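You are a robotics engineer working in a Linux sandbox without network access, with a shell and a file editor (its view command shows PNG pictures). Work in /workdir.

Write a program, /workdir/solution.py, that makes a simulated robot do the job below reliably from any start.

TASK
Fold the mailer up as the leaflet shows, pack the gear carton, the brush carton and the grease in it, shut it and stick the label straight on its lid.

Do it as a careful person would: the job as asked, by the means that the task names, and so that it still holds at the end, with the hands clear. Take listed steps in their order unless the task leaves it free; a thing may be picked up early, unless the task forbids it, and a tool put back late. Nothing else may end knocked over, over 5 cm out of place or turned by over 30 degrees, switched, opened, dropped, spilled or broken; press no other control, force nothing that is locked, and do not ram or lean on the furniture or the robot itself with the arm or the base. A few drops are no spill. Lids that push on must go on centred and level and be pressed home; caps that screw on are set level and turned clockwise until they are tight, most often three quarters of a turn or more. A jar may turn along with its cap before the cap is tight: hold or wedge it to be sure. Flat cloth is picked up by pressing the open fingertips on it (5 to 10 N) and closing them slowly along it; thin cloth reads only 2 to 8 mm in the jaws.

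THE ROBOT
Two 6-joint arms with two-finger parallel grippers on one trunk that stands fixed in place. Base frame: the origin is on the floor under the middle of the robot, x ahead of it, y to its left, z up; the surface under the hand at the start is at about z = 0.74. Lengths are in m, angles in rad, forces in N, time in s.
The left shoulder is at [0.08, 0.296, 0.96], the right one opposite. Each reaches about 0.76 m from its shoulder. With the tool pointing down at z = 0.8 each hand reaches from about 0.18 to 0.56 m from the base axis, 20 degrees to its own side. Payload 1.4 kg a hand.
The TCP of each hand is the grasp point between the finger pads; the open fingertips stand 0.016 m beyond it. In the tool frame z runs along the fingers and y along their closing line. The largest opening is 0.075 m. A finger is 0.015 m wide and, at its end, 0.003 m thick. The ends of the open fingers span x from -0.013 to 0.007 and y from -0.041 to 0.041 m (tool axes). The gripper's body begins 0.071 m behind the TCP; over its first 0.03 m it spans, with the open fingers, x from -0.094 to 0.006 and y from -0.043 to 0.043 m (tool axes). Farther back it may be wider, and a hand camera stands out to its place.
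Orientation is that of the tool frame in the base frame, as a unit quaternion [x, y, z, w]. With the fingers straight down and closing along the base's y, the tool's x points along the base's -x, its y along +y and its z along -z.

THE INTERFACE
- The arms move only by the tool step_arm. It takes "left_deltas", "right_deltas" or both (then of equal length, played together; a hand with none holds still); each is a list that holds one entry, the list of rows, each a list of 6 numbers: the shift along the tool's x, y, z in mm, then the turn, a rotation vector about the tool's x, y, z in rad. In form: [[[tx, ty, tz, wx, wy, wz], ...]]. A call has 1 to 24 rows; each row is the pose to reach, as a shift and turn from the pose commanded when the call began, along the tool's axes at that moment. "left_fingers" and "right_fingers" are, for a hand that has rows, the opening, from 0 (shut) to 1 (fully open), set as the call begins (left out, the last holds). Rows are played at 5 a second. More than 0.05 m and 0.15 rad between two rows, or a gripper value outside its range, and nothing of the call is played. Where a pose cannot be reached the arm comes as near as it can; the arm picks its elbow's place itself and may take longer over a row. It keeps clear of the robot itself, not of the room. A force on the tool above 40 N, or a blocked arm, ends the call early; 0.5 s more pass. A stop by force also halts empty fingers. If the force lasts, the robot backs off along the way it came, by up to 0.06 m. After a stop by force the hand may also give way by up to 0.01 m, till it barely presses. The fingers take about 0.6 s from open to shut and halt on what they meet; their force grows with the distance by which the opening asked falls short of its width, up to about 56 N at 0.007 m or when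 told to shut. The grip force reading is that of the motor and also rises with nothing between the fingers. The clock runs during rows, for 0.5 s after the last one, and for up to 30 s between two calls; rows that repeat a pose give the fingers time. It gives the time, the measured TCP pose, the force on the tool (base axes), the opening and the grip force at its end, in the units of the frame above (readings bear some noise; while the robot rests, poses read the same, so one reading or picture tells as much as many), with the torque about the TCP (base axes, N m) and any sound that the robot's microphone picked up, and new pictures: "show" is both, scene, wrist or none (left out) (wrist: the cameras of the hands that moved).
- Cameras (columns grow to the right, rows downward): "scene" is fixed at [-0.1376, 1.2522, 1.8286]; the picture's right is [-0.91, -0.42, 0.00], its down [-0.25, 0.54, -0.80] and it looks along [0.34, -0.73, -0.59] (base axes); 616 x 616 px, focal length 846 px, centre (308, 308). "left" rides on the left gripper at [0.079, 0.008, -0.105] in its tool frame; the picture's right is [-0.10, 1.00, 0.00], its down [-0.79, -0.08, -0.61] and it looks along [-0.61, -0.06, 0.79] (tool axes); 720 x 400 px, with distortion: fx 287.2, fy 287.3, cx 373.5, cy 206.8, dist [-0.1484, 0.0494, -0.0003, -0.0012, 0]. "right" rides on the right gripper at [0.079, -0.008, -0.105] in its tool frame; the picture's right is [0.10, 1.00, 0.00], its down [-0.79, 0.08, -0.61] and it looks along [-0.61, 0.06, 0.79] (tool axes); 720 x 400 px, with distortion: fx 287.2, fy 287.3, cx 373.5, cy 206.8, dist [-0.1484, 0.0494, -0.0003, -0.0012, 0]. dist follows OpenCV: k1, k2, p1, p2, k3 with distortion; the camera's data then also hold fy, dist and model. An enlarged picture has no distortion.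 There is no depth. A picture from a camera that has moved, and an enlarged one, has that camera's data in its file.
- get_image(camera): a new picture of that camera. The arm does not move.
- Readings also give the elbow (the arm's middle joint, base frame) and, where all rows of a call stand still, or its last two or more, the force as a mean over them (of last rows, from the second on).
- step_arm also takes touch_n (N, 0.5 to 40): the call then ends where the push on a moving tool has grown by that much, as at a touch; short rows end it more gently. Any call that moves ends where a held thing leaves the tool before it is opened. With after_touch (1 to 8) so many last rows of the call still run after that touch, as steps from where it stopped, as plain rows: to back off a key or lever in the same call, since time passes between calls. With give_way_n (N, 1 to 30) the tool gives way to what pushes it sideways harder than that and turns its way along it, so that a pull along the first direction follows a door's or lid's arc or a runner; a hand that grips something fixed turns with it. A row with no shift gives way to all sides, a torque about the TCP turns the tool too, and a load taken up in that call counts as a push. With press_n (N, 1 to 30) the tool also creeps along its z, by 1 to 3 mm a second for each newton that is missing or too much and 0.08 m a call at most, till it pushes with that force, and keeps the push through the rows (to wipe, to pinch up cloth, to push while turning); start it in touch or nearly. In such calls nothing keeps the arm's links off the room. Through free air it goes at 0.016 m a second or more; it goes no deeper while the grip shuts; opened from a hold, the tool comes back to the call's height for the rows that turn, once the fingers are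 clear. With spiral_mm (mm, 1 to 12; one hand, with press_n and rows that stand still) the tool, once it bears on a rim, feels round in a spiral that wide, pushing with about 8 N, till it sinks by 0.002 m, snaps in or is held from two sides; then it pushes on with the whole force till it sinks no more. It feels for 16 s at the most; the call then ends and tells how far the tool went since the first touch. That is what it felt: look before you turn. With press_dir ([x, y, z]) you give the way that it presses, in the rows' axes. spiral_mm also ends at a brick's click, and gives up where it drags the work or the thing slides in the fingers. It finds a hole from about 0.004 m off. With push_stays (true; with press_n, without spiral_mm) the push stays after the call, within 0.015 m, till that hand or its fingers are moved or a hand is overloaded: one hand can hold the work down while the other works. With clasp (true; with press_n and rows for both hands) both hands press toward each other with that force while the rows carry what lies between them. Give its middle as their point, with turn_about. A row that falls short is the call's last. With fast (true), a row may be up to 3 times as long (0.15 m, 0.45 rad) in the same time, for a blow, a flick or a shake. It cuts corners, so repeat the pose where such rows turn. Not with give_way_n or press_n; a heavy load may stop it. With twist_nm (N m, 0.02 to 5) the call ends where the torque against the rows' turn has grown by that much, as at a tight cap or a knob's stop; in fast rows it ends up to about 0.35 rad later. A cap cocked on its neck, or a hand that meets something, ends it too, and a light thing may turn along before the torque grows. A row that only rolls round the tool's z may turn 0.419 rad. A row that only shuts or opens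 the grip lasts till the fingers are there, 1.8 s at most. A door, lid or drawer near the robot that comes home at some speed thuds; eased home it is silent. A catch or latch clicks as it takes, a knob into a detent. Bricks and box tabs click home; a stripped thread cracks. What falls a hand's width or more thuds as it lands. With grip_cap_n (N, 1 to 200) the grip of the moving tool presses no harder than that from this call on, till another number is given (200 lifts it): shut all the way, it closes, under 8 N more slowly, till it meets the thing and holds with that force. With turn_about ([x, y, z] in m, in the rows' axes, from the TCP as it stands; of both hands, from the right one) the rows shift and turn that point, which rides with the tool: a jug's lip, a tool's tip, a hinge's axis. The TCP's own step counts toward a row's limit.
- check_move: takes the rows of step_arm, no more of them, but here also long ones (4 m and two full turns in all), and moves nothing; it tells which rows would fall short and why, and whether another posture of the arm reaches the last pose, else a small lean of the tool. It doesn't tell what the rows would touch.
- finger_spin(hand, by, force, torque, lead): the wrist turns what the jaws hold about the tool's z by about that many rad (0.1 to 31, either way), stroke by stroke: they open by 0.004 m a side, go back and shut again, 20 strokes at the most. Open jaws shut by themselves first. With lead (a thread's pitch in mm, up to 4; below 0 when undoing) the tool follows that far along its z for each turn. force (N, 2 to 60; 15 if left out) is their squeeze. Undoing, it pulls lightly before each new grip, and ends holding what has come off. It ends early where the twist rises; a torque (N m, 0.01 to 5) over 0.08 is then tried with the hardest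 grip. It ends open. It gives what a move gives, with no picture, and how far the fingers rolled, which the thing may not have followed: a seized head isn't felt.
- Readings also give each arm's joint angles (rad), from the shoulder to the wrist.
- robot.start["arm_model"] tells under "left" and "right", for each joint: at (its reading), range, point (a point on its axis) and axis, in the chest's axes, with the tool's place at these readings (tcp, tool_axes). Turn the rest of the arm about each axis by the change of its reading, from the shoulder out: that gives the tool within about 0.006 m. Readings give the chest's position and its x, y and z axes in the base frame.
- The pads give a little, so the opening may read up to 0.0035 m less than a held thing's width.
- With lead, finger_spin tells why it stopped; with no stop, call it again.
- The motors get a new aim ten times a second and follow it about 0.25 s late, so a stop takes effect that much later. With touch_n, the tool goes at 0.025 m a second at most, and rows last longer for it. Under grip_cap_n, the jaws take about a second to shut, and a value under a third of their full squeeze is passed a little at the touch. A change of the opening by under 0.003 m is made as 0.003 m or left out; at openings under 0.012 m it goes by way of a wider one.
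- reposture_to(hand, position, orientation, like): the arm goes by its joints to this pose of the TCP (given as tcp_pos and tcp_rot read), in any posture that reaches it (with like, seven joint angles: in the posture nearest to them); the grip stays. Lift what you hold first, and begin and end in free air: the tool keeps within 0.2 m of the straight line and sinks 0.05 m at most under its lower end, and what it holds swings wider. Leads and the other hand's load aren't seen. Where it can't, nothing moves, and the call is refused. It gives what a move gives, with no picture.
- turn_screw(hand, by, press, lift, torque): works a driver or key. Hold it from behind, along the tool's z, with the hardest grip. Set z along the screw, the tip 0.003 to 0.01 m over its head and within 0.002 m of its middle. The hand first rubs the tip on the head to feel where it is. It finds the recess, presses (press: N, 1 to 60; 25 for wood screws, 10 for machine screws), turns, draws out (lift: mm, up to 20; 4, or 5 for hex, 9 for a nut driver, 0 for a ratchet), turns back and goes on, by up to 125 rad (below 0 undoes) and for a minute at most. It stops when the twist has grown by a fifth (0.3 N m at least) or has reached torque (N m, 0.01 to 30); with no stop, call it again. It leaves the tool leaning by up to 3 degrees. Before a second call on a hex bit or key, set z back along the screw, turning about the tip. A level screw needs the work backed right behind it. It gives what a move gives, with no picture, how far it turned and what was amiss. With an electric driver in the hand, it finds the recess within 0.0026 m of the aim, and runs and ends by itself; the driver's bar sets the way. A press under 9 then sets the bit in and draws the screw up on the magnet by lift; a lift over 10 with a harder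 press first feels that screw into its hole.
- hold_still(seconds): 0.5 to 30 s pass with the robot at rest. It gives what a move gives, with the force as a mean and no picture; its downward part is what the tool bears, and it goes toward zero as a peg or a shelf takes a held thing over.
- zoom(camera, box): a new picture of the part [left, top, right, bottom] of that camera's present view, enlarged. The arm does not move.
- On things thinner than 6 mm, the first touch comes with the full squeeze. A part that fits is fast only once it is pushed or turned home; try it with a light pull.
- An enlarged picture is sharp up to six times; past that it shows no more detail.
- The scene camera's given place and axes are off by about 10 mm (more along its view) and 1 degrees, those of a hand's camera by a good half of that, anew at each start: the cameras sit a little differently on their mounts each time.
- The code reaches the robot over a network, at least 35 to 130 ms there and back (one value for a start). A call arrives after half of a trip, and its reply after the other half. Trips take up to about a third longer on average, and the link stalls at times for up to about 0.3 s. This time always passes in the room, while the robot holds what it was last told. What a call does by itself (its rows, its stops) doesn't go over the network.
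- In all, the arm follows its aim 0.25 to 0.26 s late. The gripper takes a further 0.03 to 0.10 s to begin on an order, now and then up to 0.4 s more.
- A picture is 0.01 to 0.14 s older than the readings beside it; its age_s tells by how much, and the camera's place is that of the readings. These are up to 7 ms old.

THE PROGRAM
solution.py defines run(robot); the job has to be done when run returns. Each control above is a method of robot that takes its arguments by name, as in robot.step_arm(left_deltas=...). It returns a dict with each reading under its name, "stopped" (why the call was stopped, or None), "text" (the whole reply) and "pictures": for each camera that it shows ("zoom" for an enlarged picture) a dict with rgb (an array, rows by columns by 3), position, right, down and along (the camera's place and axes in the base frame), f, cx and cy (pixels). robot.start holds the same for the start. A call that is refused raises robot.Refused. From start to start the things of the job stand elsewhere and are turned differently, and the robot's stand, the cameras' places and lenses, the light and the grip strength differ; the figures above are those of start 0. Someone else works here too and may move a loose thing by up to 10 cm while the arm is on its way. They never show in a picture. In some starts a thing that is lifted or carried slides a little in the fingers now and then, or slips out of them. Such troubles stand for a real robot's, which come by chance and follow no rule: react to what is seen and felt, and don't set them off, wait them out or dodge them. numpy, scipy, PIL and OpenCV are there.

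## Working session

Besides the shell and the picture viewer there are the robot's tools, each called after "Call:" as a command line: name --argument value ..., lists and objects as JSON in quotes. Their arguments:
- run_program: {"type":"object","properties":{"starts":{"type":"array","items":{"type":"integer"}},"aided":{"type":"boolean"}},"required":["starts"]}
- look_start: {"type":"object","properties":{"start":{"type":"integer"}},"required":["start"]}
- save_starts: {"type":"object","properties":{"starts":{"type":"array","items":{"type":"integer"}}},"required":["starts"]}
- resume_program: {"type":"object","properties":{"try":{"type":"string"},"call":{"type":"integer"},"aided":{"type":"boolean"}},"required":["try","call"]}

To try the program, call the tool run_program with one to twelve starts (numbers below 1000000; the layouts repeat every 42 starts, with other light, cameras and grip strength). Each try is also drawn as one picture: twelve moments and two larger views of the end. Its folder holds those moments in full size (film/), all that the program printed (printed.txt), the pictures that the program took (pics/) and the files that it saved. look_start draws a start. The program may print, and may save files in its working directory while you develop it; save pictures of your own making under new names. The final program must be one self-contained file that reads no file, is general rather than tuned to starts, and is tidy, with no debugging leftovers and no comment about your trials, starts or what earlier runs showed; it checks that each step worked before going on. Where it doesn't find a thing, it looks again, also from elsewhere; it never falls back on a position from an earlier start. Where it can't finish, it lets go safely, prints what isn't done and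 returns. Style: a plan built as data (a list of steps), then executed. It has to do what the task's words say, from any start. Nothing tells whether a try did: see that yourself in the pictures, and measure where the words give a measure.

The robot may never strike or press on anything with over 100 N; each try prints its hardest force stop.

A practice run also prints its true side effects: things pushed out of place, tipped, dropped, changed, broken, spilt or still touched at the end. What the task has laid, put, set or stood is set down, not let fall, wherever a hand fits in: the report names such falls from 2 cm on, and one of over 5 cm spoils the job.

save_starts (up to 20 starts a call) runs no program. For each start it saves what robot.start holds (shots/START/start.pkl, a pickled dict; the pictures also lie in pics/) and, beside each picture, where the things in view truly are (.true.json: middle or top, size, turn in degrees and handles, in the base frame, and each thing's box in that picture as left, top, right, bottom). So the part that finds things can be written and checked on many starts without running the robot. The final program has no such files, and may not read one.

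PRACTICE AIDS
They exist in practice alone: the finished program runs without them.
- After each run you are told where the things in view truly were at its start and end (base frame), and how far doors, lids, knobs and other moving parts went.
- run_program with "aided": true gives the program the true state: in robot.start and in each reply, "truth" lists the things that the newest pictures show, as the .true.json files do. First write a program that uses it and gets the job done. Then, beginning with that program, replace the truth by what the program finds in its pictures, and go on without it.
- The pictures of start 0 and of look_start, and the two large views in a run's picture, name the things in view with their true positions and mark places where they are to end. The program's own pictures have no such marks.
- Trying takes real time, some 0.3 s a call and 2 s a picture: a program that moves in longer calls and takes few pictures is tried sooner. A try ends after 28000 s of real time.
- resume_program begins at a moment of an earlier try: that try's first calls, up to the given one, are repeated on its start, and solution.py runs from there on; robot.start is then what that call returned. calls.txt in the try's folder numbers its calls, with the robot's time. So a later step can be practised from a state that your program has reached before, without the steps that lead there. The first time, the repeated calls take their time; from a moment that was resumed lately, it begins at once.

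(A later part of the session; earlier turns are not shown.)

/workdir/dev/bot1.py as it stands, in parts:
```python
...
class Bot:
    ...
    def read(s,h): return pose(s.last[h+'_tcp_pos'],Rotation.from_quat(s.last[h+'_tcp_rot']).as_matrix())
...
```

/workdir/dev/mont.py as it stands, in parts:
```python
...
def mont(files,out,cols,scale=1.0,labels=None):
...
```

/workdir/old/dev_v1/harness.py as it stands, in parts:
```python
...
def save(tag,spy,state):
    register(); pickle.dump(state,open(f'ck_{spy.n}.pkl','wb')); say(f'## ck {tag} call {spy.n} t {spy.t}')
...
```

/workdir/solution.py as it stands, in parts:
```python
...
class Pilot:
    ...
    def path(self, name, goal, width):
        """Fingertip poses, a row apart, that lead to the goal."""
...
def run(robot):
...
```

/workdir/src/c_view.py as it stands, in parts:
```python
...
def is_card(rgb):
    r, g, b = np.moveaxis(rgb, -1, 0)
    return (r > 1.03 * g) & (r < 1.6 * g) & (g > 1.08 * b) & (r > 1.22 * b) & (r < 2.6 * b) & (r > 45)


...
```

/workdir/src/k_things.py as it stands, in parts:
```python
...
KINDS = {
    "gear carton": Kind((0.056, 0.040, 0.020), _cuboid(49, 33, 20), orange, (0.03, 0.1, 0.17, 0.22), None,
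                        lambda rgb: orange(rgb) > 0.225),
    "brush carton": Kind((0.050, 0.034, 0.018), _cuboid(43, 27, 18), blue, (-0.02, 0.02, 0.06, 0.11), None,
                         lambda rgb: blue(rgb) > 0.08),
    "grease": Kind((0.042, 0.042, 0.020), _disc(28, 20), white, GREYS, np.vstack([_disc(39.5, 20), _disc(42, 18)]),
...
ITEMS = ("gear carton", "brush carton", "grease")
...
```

```bash
cd /workdir; cat dev/mont.py; python3 - <<'E'
import glob,re,numpy as np
from PIL import Image,ImageDraw
S=[126,127,128,130,132,133,134,137,139,141,142,144]
W=Image.new('RGB',(1600,1200))
for k,s in enumerate(S):
    f=sorted(glob.glob(f'runs/093_start{s}/pics/*_zoom.png'),key=lambda p:int(p.split('/')[-1].split('_')[0]))[-1]
    im=Image.open(f).resize((400,400)); ImageDraw.Draw(im).text((4,4),str(s),fill='yellow'); W.paste(im,(k%4*400,k//4*400))
W.save('/tmp/ends.png')
E
sed -n 1,230p src/l_fit.py
```

```text
import sys,cv2,numpy as np
def mont(files,out,cols,scale=1.0,labels=None):
    ims=[cv2.imread(f) if isinstance(f,str) else f for f in files]
    h=max(i.shape[0] for i in ims); w=max(i.shape[1] for i in ims)
    rows=(len(ims)+cols-1)//cols
    M=np.zeros((rows*h,cols*w,3),np.uint8)
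    for k,i in enumerate(ims):
        i=i.copy()
        if labels: cv2.putText(i,str(labels[k]),(5,25),0,0.8,(0,255,255),2)
        M[(k//cols)*h:(k//cols)*h+i.shape[0],(k%cols)*w:(k%cols)*w+i.shape[1]]=i
    if scale!=1: M=cv2.resize(M,None,fx=scale,fy=scale,interpolation=cv2.INTER_AREA if scale<1 else cv2.INTER_CUBIC)
    cv2.imwrite(out,M)
if __name__=='__main__':
    mont(sys.argv[4:],sys.argv[1],int(sys.argv[2]),float(sys.argv[3]),[f.split('/')[-1][:-4] if 'shots' not in f else f.split('/')[1] for f in sys.argv[4:]])


# ---------------------------------------------------------------- measuring the half-folded mailer

def _panel_edges(spacing=5.0):
    """Points all round every panel of the flat pattern: the panel's number, the point, the edge's direction."""
    samples = [_edge_samples(outline, spacing) for *_, outline in PANELS.values()]
    points, normals = (np.pad(np.vstack(part), ((0, 0), (0, 1))) for part in zip(*samples))
    return np.repeat(np.arange(len(PANELS)), [len(p) for p, _ in samples]), points * MM, np.cross(UP, normals)


def _swings(crease, panel):
    return panel is not None and (panel == crease or _swings(crease, PANELS[panel][0]))


EDGE_PANELS, EDGE_POINTS, EDGE_WAYS = _panel_edges()
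SWINGS = np.array([[_swings(crease, panel) for panel in PANELS] for crease in CREASES])
HINGES = np.array([[np.r_[PANELS[crease][1], 0] * MM, np.r_[PANELS[crease][2], 0]] for crease in CREASES])

# The edges that a picture should show. Where the card ends against something else, the normal points out of it.
Edges = namedtuple("Edges", "panels points pixels normals outline scale")


class Sighting:
    """A picture of the mailer, with the balls of the arms as they then stood."""

    def __init__(self, view, balls, doubt):
        self.view, self.doubt = view, doubt
        eye = view.frame[:3, 3]
        self.balls = balls[np.linalg.norm(balls[:, :3] - eye, axis=1) > balls[:, 3] + 0.015] - [0, 0, 0, 0.002]
        rgb = view.smooth
        light = np.log(rgb[..., 0] + rgb[..., 1] + 40)
        gy, gx = np.gradient(light)
        self.tensor = cv2.GaussianBlur(np.dstack([gx * gx, 2 * gx * gy, gy * gy]), (0, 0), 1.1)
        dark = (rgb.max(-1) < 95) & (np.ptp(rgb, axis=-1) < 0.16 * rgb.max(-1) + 4)
        dark = cv2.morphologyEx(dark.astype(np.uint8), cv2.MORPH_OPEN, np.ones((5, 5), np.uint8)) > 0
        self.layers = np.dstack([rgb[..., 0] - rgb[..., 1], is_card(rgb), is_bench(rgb) & ~dark, dark]).astype(np.float32)

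    def edges(self, box, stack, chosen):
        """The chosen edge points that lie in the open, for the mailer at this pose."""
        view, camera = self.view, inverse(box) @ self.view.frame
        eye, frames = camera[:3, 3], stack[EDGE_PANELS[chosen]]
        points = np.einsum("nij,nj->ni", frames[:, :3, :3], EDGE_POINTS[chosen]) + frames[:, :3, 3]
        ways = np.einsum("nij,nj->ni", frames[:, :3, :3], EDGE_WAYS[chosen])
        across = np.cross(unit(points - eye), ways)
        keep = view.holds(view.project(points, camera), 4) & (np.linalg.norm(across, axis=1) > 0.3)
        keep &= card_hits(stack, eye, points)[1] > -2.5 * MM
        keep[keep] = ~balls_hide(self.balls[None], view.frame[None, :3, 3], apply(box, points[keep]))[0]
        panels, points, ways, across, faces = EDGE_PANELS[chosen][keep], points[keep], ways[keep], unit(across[keep]), frames[keep, :3, 2]
        beside = points + np.array([1.5, 4, -1.5, -4])[:, None, None] * MM * across
        hit, behind = (part.reshape(4, -1) for part in card_hits(stack, eye, beside.reshape(-1, 3)))
        side = (hit[:2] < 0).all(0) * 1.0 - ((hit[2:] < 0).all(0) & (hit[:2] >= 0).any(0))
        bend = np.abs((stack[hit[0], :3, 2] * stack[hit[2], :3, 2]).sum(1))
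        step = np.abs((behind[0] - behind[2]) * (unit(points - eye) * faces).sum(1))
        inner = (hit >= 0).all(0) & (hit[0] != hit[2]) & ((bend < 0.85) | (step > 0.008))
        across *= np.where(side < 0, -1, 1)[:, None]
        points += (np.abs(side) * np.sign((faces * across).sum(1)) * CARD / 2)[:, None] * faces
        pixels, ahead, out = view.project(points + MM * np.array([0 * ways, ways, across]), camera)
        normals = unit((ahead - pixels) @ [[0, 1], [-1, 0]])
        scale = ((out - pixels) * normals).sum(1)
        keep = ((side != 0) | inner) & np.isfinite(scale)
        return Edges(*(part[keep] for part in (panels, points, pixels, normals * np.sign(scale)[:, None], side != 0, np.abs(scale))))

    def match(self, edges, reach):
        """For each edge point: how many pixels off the picture shows the edge, how clearly, and its vote on the model."""
        if not len(edges.points):
            return np.zeros((3, 0))
        steps = np.arange(-reach - 3, reach + 3.01, 0.5)
        grid = (edges.pixels[:, None] + steps[:, None] * edges.normals[:, None]).astype(np.float32)
        tint, card, bench, dark = np.moveaxis(cv2.remap(self.layers, grid, None, cv2.INTER_LINEAR, None, cv2.BORDER_REPLICATE), -1, 0)
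        x, y = edges.normals.T
        energy = np.einsum("nsk,kn->ns", cv2.remap(self.tensor, grid, None, cv2.INTER_LINEAR), [x * x, x * y, y * y])
        cardless = 1 - np.maximum(card[:, 10:-2], card[:, 12:]) - dark[:, 10:-2]
        ends = (tint[:, 4:-8] - tint[:, 8:-4]).clip(0) / 22 * (np.maximum(card[:, :-12], card[:, 3:-9]) > 0.4) * (cardless > 0.4)
        folds = np.sqrt(energy[:, 6:-6].clip(0)) / 0.045 * (np.minimum(card[:, :-12], card[:, 12:]) > 0.4)
        strength = np.where(edges.outline[:, None], ends, folds)
        before, here, after = strength[:, :-2], strength[:, 1:-1], strength[:, 2:]
        peaks = np.minimum(here, 1.3) * (here >= before) * (here >= after) * (1 - 0.5 * (steps[7:-7] / reach) ** 2)
        k, best, middle = np.arange(len(peaks)), peaks.argmax(1), len(steps) // 2
        offset = steps[7:-7][best] + 0.25 * ((before - after) / np.minimum(before - 2 * here + after, -1e-3))[k, best].clip(-1, 1)
        clarity = peaks[k, best].clip(0, 1)
        hidden = (dark[:, [0, middle, -1]].max(1) > 0.5) | (card[:, 0] + bench[:, 0] < 0.3)
        vote = np.where(edges.outline, clarity - 0.45, 0.6 * (clarity - 0.5))
        return offset, clarity, np.where(bench[:, 0] > 0.5, -1.0, np.where(hidden, vote.clip(0), vote))

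    def cover(self, points):
        """For sets of points in the base frame: how many of each set show as card, less those that show as bench."""
        grid = np.nan_to_num(self.view.project(points), nan=-99).astype(np.float32)
        return cv2.remap(cv2.GaussianBlur(self.layers[..., 1] - self.layers[..., 2], (0, 0), 2), grid, None, cv2.INTER_LINEAR).sum(1)


def likely_places(sightings, box, angles, count=3):
    """Poses of the mailer near this one at which it best covers the card in the pictures."""
    points = np.vstack([apply(frame, CARD_POINTS[name]) for name, frame in panel_frames(angles).items()])[::17]
    shifts = np.arange(-0.12, 0.121, 0.01)
    places = np.array(list(product(shifts, shifts, np.arange(-42, 43, 6) * DEG))) + [*box[:2, 3], heading(box)]
    boxes = flat_poses(places)
    spread = points @ boxes[:, :3, :3].swapaxes(1, 2) + boxes[:, None, :3, 3]
    worth = sum(sighting.cover(spread) for sighting in sightings)
    for _ in range(count):
        best = worth.argmax()
        yield boxes[best]
        worth[np.abs((places - places[best]) / [0.025, 0.025, 10 * DEG]).max(1) < 1] = -np.inf


class MailerFit:
    """The mailer's pose and crease angles, fitted to the edges in some pictures.
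    Loose creases may be at any angle, locked ones are known, and the rest is probably as expected.
    A mailer that has rocked back lies on its lid instead of its floor."""

    def __init__(self, sightings, box, angles, loose=(), locked=(), rocked=False):
        self.sightings, self.angles, self.rocked = sightings, {crease: angles.get(crease, 0.0) for crease in CREASES}, rocked
        self.box = box @ self.lean
        self.expected, self.offsets = dict(self.angles), np.zeros((len(sightings), 6))
        self.leeway = np.array([0.5 if crease in locked else 8.0 if crease in loose else 4.0 for crease in CREASES])
        free = [crease for crease in CREASES if crease not in locked and "top" not in crease]
        loose = [crease for crease in free if crease in loose]
        self.refine((14, 9, 5), self.fixed_by(loose), 0.4)
        for k, crease in enumerate(loose):
            self.scan(crease, self.fixed_by(loose[k + 1:]))
        self.refine((8, 5, 3), self.fixed_by(()))
        for _ in range(4):
            self.tally()
            doubted = [crease for crease in free if self.against[crease] > 6 + 0.3 * self.support[crease]]
            if not doubted:
                break
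            before = self.score, self.box, dict(self.angles), dict(self.expected), self.offsets
            free.remove(doubted[0])
            self.scan(doubted[0], self.fixed_by(()))
            self.refine((6, 3), self.fixed_by(()))
            if self.tally() < before[0]:
                _, self.box, self.angles, self.expected, self.offsets = before
        self.refine((3,), self.fixed_by(()))
        self.tally()

    @staticmethod
    def fixed_by(creases):
        """The panels that none of these creases swings."""
        return ~SWINGS[[crease in creases for crease in CREASES]].any(0)

    @property
    def lean(self):
        return tilted(HALF_DEPTH, -self.angles["back"] * self.rocked)

    @property
    def flat(self):
        box = self.box @ inverse(self.lean)
        return flat_pose(*box[:2, 3], heading(box), BENCH + CARD / 2)

    @property
    def sound(self):
        return self.score > 45 and self.agreement > 0.68 - 0.0003 * self.score

    def unseen(self, creases):
        """Those of the creases whose angle rests on too little of the pictures."""
        return [crease for crease in creases if self.support[crease] < 5 and "top" not in crease and "inner" not in crease]

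    def votes(self, angles, chosen, reach):
        """The panel and the vote of each chosen edge point that shows."""
        stack = panel_stack(angles)
        edges = [sighting.edges(self.box @ nudge(offset), stack, chosen) for sighting, offset in zip(self.sightings, self.offsets)]
        return (np.concatenate([part.panels for part in edges]),
                np.concatenate([sighting.match(part, reach)[2] for sighting, part in zip(self.sightings, edges)]))

    def tally(self):
        """Add up the votes for and against what each crease swings; returns their sum over the whole mailer."""
        panels, votes = self.votes(self.angles, np.ones(len(EDGE_PANELS), bool), 2)
        swung = SWINGS[:, panels]
        self.support, self.against = (dict(zip(CREASES, swung @ part.clip(0))) for part in (votes, -votes))
        self.score, self.agreement = votes.sum(), votes.clip(0).sum() / max(np.abs(votes).sum(), 1)
        return self.score

    def scan(self, crease, panels):
        """Try a crease at all angles, judging by those of these panels that it swings."""
        chosen = (panels & SWINGS[CREASES.index(crease)])[EDGE_PANELS]
        chosen[np.flatnonzero(chosen)[::2]] = chosen.sum() < 120
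        if "inner" in crease:
            tried = [{crease: 0.55 * roll, PANELS[crease][0]: 0.45 * roll} for roll in range(-6, 190, 4)]
        elif crease == "lid":
            tried = [lid_angles(angle) for angle in range(-12, 95, 3)]
        else:
            tried = [{crease: angle} for angle in range(-12, 125, 2 if crease == "back" else 3)]
        worth = [self.votes({**self.angles, **change}, chosen, 4)[1].sum() + 2 * (abs(change[crease] - self.expected[crease]) < 12)
                 for change in tried]
        self.angles.update(tried[np.argmax(worth)])
        self.expected.update(tried[np.argmax(worth)])
        self.refine((5,), panels)

    def refine(self, reaches, panels, give=1.0):
        """Gauss-Newton steps on the edges of these panels. Each picture may see the mailer a little offset."""
        chosen, count = panels[EDGE_PANELS], len(CREASES)
        doubts = [sighting.doubt * np.repeat([MM, 0.2 * DEG], 3) for sighting in self.sightings]
        firmness = np.concatenate([give * self.leeway, [0.02, 0.02, 0.5 * MM, 0.4 * DEG, 0.4 * DEG, 0.1], *doubts]) ** -2.0
        for reach in reaches:
            stack = panel_stack(self.angles)
            rows, misses, weights, noise = map(np.concatenate, zip(*(self.equations(k, stack, chosen, reach)
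                                                                     for k in range(len(self.sightings)))))
            now = np.r_[[self.angles[crease] - self.expected[crease] for crease in CREASES],
                        twist(inverse(self.flat @ self.lean) @ self.box), self.offsets.ravel()]
            step = np.zeros(len(now))
            for _ in range(4):
                weighted = rows.T * weights / (1 + ((misses - rows @ step) / np.maximum(noise, reach / 4)) ** 2) ** 2
                step = np.linalg.solve(weighted @ rows + np.diag(firmness), weighted @ misses - firmness * now)
            self.angles = {crease: self.angles[crease] + change for crease, change in zip(CREASES, step)}
            self.box, self.offsets = self.box @ nudge(step[count:count + 6]), self.offsets + step[count + 6:].reshape(-1, 6)

    def equations(self, k, stack, chosen, reach):
        """For picture k: how each edge point moves with the unknowns, how far it is off, its weight and its noise."""
        sighting, box, count = self.sightings[k], self.box @ nudge(self.offsets[k]), len(CREASES)
        edges = sighting.edges(box, stack, chosen)
        miss, clarity, _ = sighting.match(edges, reach)
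        moved = sighting.view.project(edges.points + np.eye(3)[:, None] * MM, inverse(box) @ sighting.view.frame)
        slope = np.nan_to_num(((moved - edges.pixels) * edges.normals).sum(-1).T / MM)
        torque = np.cross(edges.points, slope)
        origins, axes = np.einsum("cij,ckj->kci", stack[1:, :3, :3], HINGES)
        rows = np.zeros((len(miss), count + 6 + self.offsets.size))
        rows[:, :count] = (torque @ axes.T + slope @ np.cross(origins + stack[1:, :3, 3], axes).T) * SWINGS.T[edges.panels] * DEG
        rows[:, count:count + 6] = rows[:, count + 6 + 6 * k:count + 12 + 6 * k] = np.c_[slope, torque]
        noise = np.hypot(0.5, 0.5 * edges.scale) * np.where(edges.outline, 1, 1.7)
        return rows, miss, (clarity - 0.3).clip(0) / (2 * noise) ** 2, noise
```

View /tmp/ends.png

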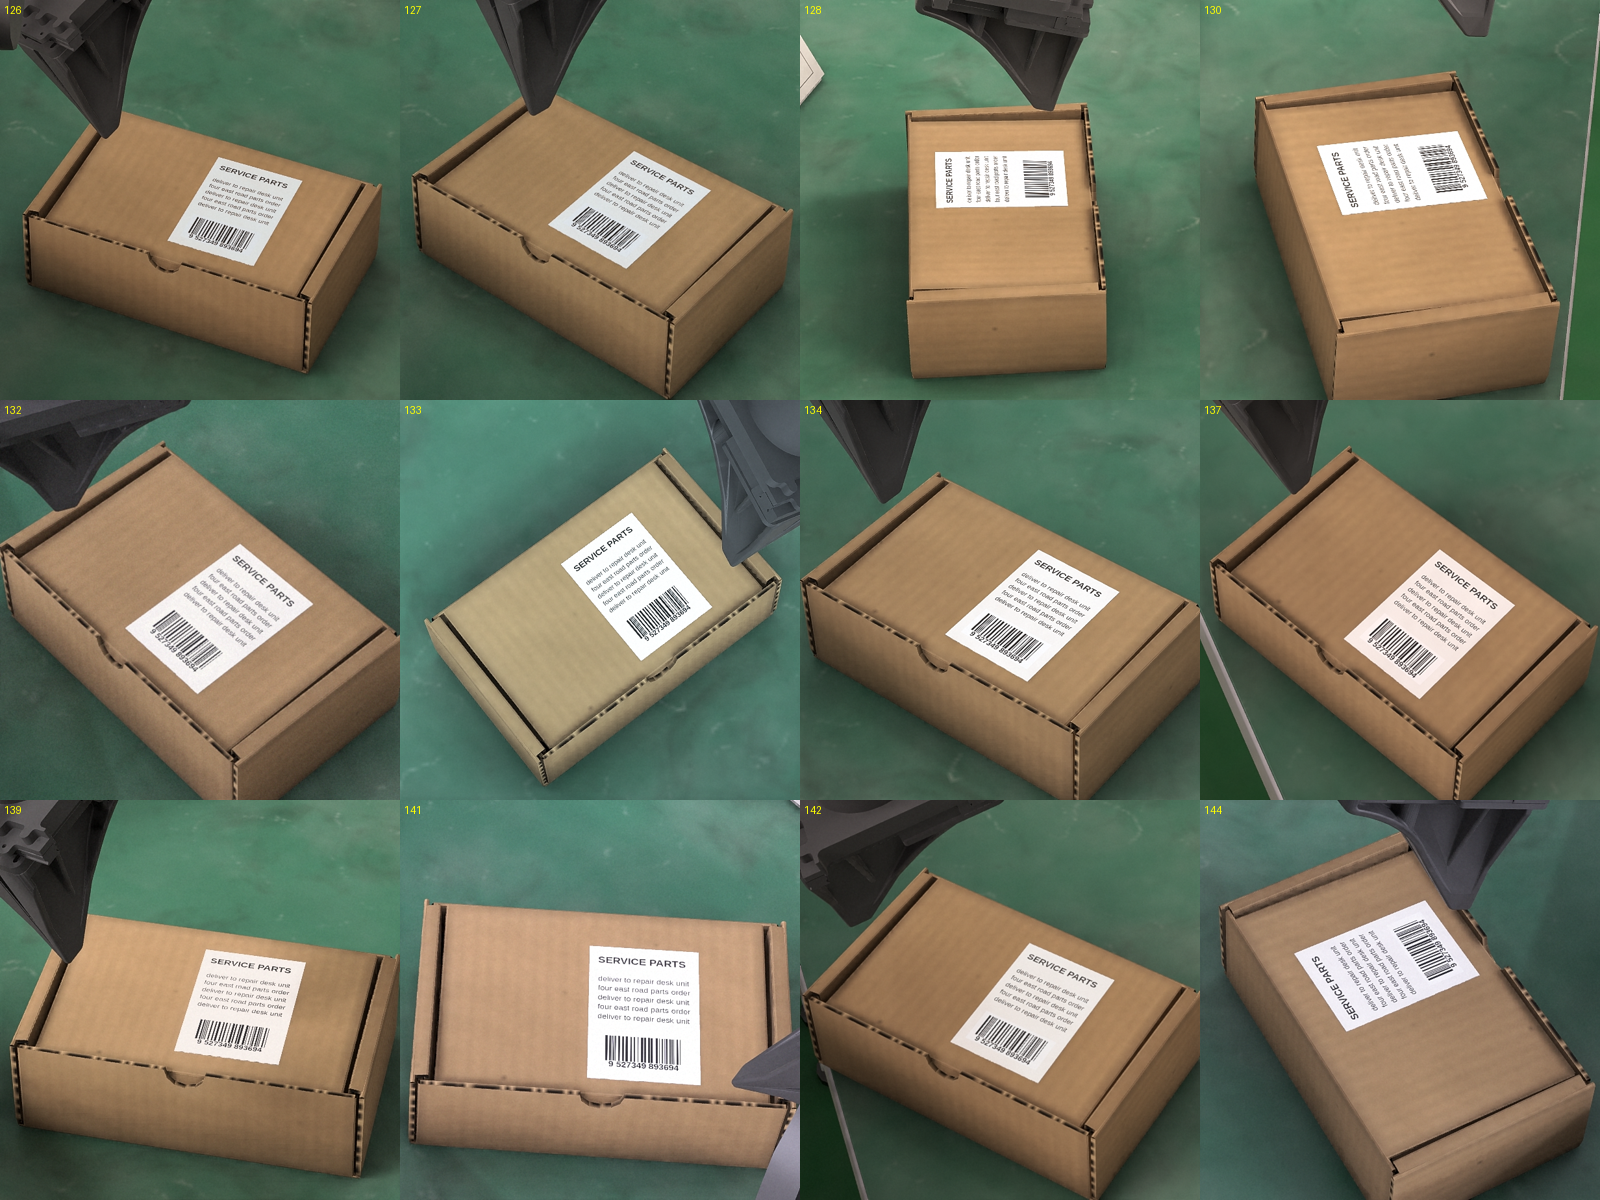

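```bash
cd /workdir; cat src/k_things.py | sed -n 1,60p; cat src/c_view.py | sed -n 1,75p; cat > dev/inside.py <<'E'
import sys,glob,cv2,numpy as np
exec(open('/workdir/solution.py').read().split('\ndef run(')[0]) if 0 else None
for f in sorted(glob.glob('/workdir/src/*.py')): exec(open(f).read())
sys.path.insert(0,'/workdir/dev'); from mont import mont
ims=[];labs=[];ends=[]
for d in sorted(glob.glob(f'/workdir/runs/{sys.argv[1]}_start*')):
    fs=sorted([p for p in glob.glob(d+'/pics/*.png') if 'scene' not in p],key=lambda p:int(p.split('/')[-1].split('_')[0]))
    best=(0,None)
    for p in fs[len(fs)*3//5:]:
        rgb=cv2.GaussianBlur(cv2.imread(p)[...,::-1].astype(np.float32),(0,0),1)
        near=cv2.blur(is_card(rgb).astype(np.float32),(151,151))>0.4
        n=min((KINDS[k].shows(rgb)&near).sum() for k in ITEMS)
        if n>best[0]: best=(n,p,np.argwhere(KINDS[ITEMS[1]].shows(rgb)&near).mean(0).astype(int))
    im=cv2.copyMakeBorder(cv2.imread(best[1]),200,200,200,200,0); y,x=best[2]
    ims.append(im[y+20:y+380,x:x+400]); labs.append(d.split('start')[1]+' '+best[1].split('/')[-1][:-4])
    ends.append(cv2.resize(cv2.imread([p for p in fs if 'zoom' in p][-1]),(400,400),interpolation=cv2.INTER_AREA))
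mont(ims,'/tmp/inside.png',4,1,labs); mont(ends,'/tmp/ends.png',4,1,[l.split()[0] for l in labs])
E
python3 dev/inside.py 093
```

```text
# ---------------------------------------------------------------- finding the things on the bench

def _cuboid(x, y, z):
    return np.array([(i * x / 2, j * y / 2, k * z) for i in (1, -1) for j in (1, -1) for k in (0, 1)]) * MM


def _disc(diameter, z):
    return np.array([(np.cos(a) * diameter / 2, np.sin(a) * diameter / 2, z) for a in np.arange(32) * np.pi / 16]) * MM


def orange(rgb):
    return (rgb[..., 0] - rgb[..., 1]) / (rgb[..., 0] + rgb[..., 1] + 20)


def blue(rgb):
    return (rgb[..., 2] - rgb[..., 1]) / (rgb[..., 2] + rgb[..., 1] + 20)


def white(rgb):
    return rgb.min(-1) / 255


def vivid_green(rgb):
    return (rgb[..., 1] - rgb[..., ::2].max(-1)) / (rgb[..., 1] + 20)


# shape: the points, from the middle of the thing's foot, whose outline shows in the tint once 3.5 mm are pared off.
# shows: which pixels are of a colour that only this thing has.
Kind = namedtuple("Kind", "size shape tint levels ring shows")
PARING, GREYS = 3.5 * MM, (0.26, 0.34, 0.43, 0.53, 0.64, 0.76)
KINDS = {
    "gear carton": Kind((0.056, 0.040, 0.020), _cuboid(49, 33, 20), orange, (0.03, 0.1, 0.17, 0.22), None,
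                        lambda rgb: orange(rgb) > 0.225),
    "brush carton": Kind((0.050, 0.034, 0.018), _cuboid(43, 27, 18), blue, (-0.02, 0.02, 0.06, 0.11), None,
                         lambda rgb: blue(rgb) > 0.08),
    "grease": Kind((0.042, 0.042, 0.020), _disc(28, 20), white, GREYS, np.vstack([_disc(39.5, 20), _disc(42, 18)]),
                   lambda rgb: (vivid_green(rgb) > 0.1) | (white(rgb) > 0.62) & (np.abs(orange(rgb)) < 0.04)),
    "label": Kind((0.056, 0.080, 0.0752), _cuboid(49, 73, 0) + UP * 0.0752, white, GREYS, None, None),
}
ITEMS = ("gear carton", "brush carton", "grease")
YAWS = np.arange(0, 180, 0.5) * DEG
COMPASS = np.array([np.cos(np.arange(48) * np.pi / 24), np.sin(np.arange(48) * np.pi / 24)])


def match_outline(outline, eye, shape, ground):
    """The pose at which a shape shows this outline on the plane of its top, and the misfit."""
    middle = np.r_[(outline.min(0) + outline.max(0)) / 2, ground]
    rays = shape @ turns(2, -YAWS) + middle - eye
    shown = (eye + rays * (ground + shape[:, 2].max() - eye[2]) / rays[..., 2:])[..., :2]
    misfit = (outline @ COMPASS).max(0) - (shown @ COMPASS).max(1)
    shift = misfit @ COMPASS.T * 2 / COMPASS.shape[1]
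    rest = misfit - shift @ COMPASS
    rest = np.sqrt(rest.var(1) + (0.4 * rest.mean(1)) ** 2)
    k = rest.argmin()
    return flat_pose(*middle[:2] + shift[k], YAWS[k], ground), rest[k]


def spot(view, kind, low, high, ground=BENCH):


# ---------------------------------------------------------------- pictures

class View:
    """One picture with its lens; frame is the camera's pose (x right, y down, z along)."""

    def __init__(self, picture):
        self.rgb = np.asarray(picture["rgb"])
        self.f = np.array([picture["f"], picture.get("fy", picture["f"])], float)
        self.centre = np.array([picture["cx"], picture["cy"]], float) - 0.5
        self.dist = np.asarray(picture.get("dist", np.zeros(5)), float)
        u, _, vt = np.linalg.svd(np.array([picture["right"], picture["down"], picture["along"]]).T)
        self.frame = pose(picture["position"], u @ vt)
        self.smooth = cv2.GaussianBlur(self.rgb.astype(np.float32), (0, 0), 0.6)

    def pixels(self, local):
        """Pixels of points given in the camera's axes; nan where the lens can't see them."""
        xy = local[..., :2] / np.maximum(local[..., 2:], 1e-3)
        x, y = xy[..., 0], xy[..., 1]
        r2 = x * x + y * y
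        k1, k2, p1, p2, k3 = self.dist
        gain = 1 + r2 * (k1 + r2 * (k2 + r2 * k3))
        bent = np.stack([x * gain + 2 * p1 * x * y + p2 * (r2 + 2 * x * x),
                         y * gain + 2 * p2 * x * y + p1 * (r2 + 2 * y * y)], -1)
        return np.where((local[..., 2:] > 0.02) & (r2[..., None] < 4), bent * self.f + self.centre, np.nan)

    def project(self, points, frame=None):
        return self.pixels(apply(inverse(self.frame if frame is None else frame), points))

    def rays(self, pixels):
        """Directions of these pixels in the camera's axes."""
        lens = np.array([[self.f[0], 0, self.centre[0]], [0, self.f[1], self.centre[1]], [0, 0, 1]])
        stop = (cv2.TERM_CRITERIA_COUNT, 30, 0)
        xy = cv2.undistortPointsIter(np.reshape(pixels, (-1, 1, 2)).astype(float), lens, self.dist, None, None, stop)
        return np.c_[xy.reshape(-1, 2), np.ones(len(xy))]

    def holds(self, pixels, margin=2):
        rows, columns = self.rgb.shape[:2]
        u, v = np.nan_to_num(pixels[..., 0], nan=-99), np.nan_to_num(pixels[..., 1], nan=-99)
        return (u > margin) & (u < columns - 1 - margin) & (v > margin) & (v < rows - 1 - margin)

    def colours(self, pixels):
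        """Colours at a 2-D array of pixels."""
        grid = np.nan_to_num(pixels, nan=-99).astype(np.float32)
        return cv2.remap(self.smooth, grid[..., 0], grid[..., 1], cv2.INTER_LINEAR)


def is_card(rgb):
    r, g, b = np.moveaxis(rgb, -1, 0)
    return (r > 1.03 * g) & (r < 1.6 * g) & (g > 1.08 * b) & (r > 1.22 * b) & (r < 2.6 * b) & (r > 45)


def is_bench(rgb):
    r, g, b = np.moveaxis(rgb, -1, 0)
    return (g > 1.12 * r) & (g > 0.98 * b)


def find_rim(view, frame, reach):
    """Matches of the flat blank's rim for a camera pose in the box frame: points, image normals, found pixels."""
    at = view.project(RIM_POINTS, frame)
    tangent = view.project(RIM_POINTS + np.cross(UP, RIM_NORMALS) * MM, frame) - at
    seen = view.holds(at, 4) & np.isfinite(tangent).all(1)
    if seen.sum() < 10:
        return np.zeros((0, 3)), np.zeros((0, 2)), np.zeros((0, 2))
    at, tangent = at[seen], unit(tangent[seen])
    normal = np.c_[-tangent[:, 1], tangent[:, 0]]
    steps = np.arange(-reach - 3, reach + 3.01, 0.5)
    strip = view.colours(at[:, None] + steps[None, :, None] * normal[:, None])
    red = strip[..., 0]
    drop = np.zeros_like(red)
    drop[:, 1:-1] = red[:, :-2] - red[:, 2:]
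    card, bench = is_card(strip), is_bench(strip)
    fits = np.zeros_like(card)
    fits[:, 6:-6] = card[:, 2:-10] & (bench[:, 10:-2] | bench[:, 12:] | bench[:, 8:-4])
```

View /tmp/inside.png

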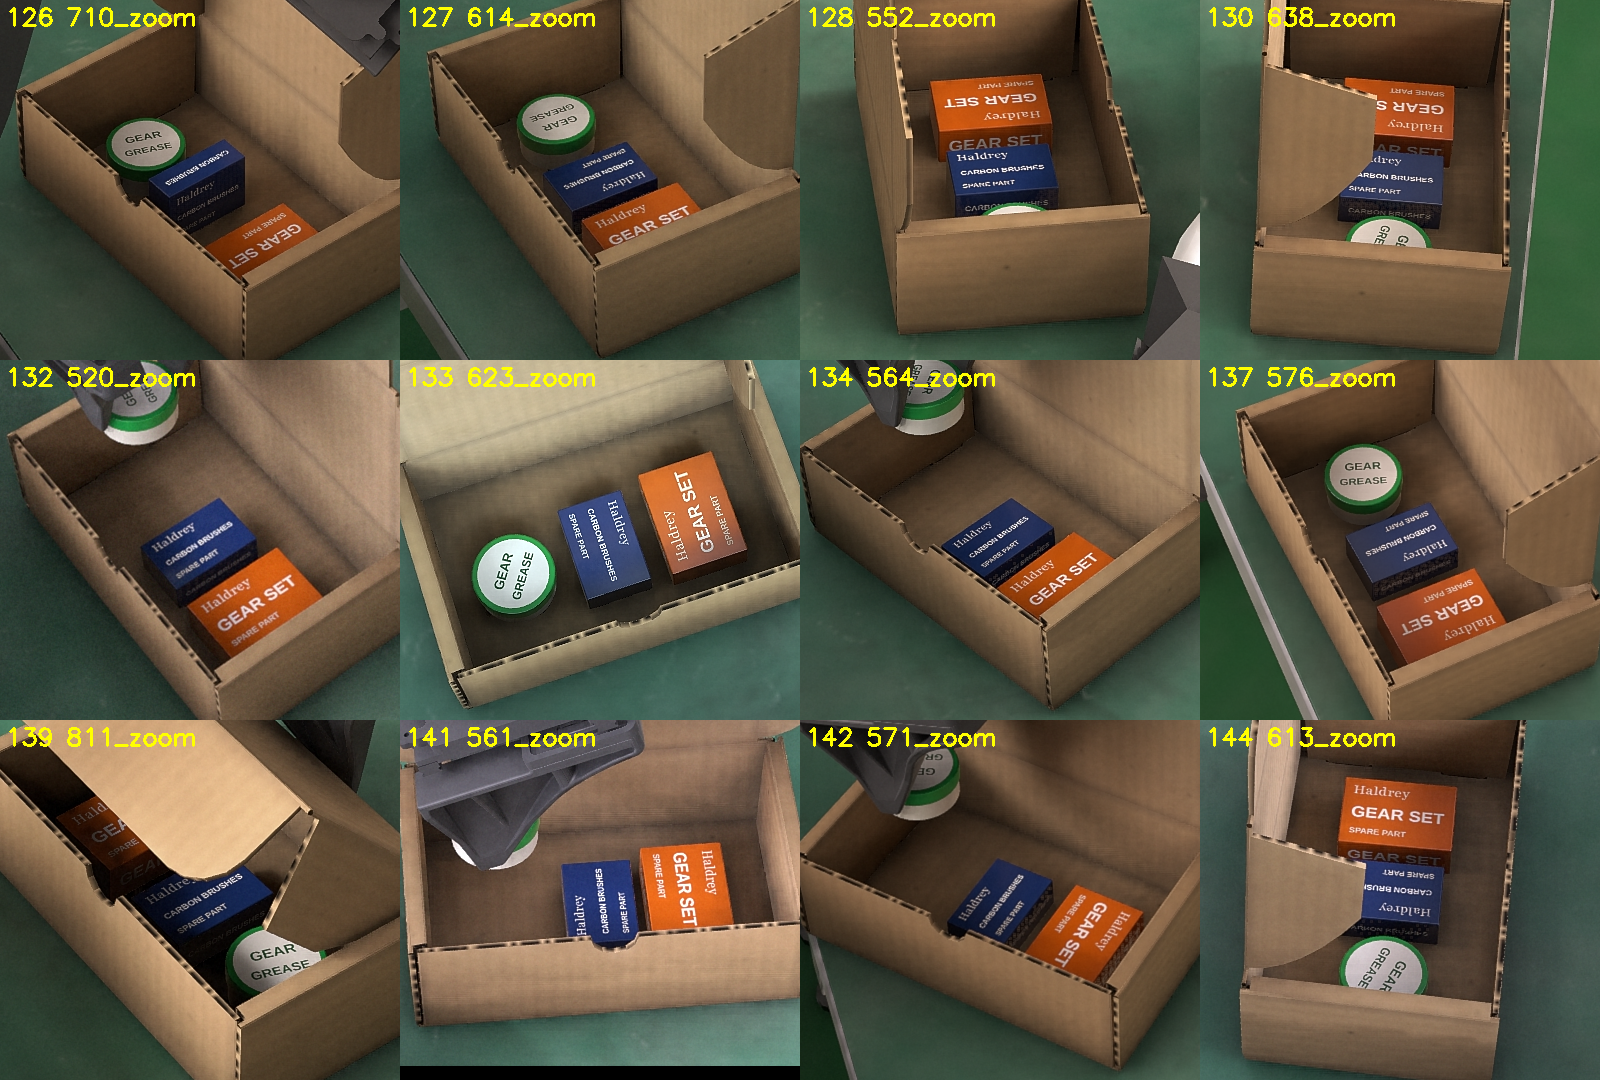

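```bash
cd /workdir/runs/093_start139/pics; python3 /workdir/dev/mont.py /tmp/a.png 4 0.55 411_left.png 412_zoom.png 413_right.png 414_scene.png 416_left.png 417_zoom.png 425_left.png 426_zoom.png 433_left.png 434_zoom.png 438_left.png 443_left.png
```

```text
(no output)
```

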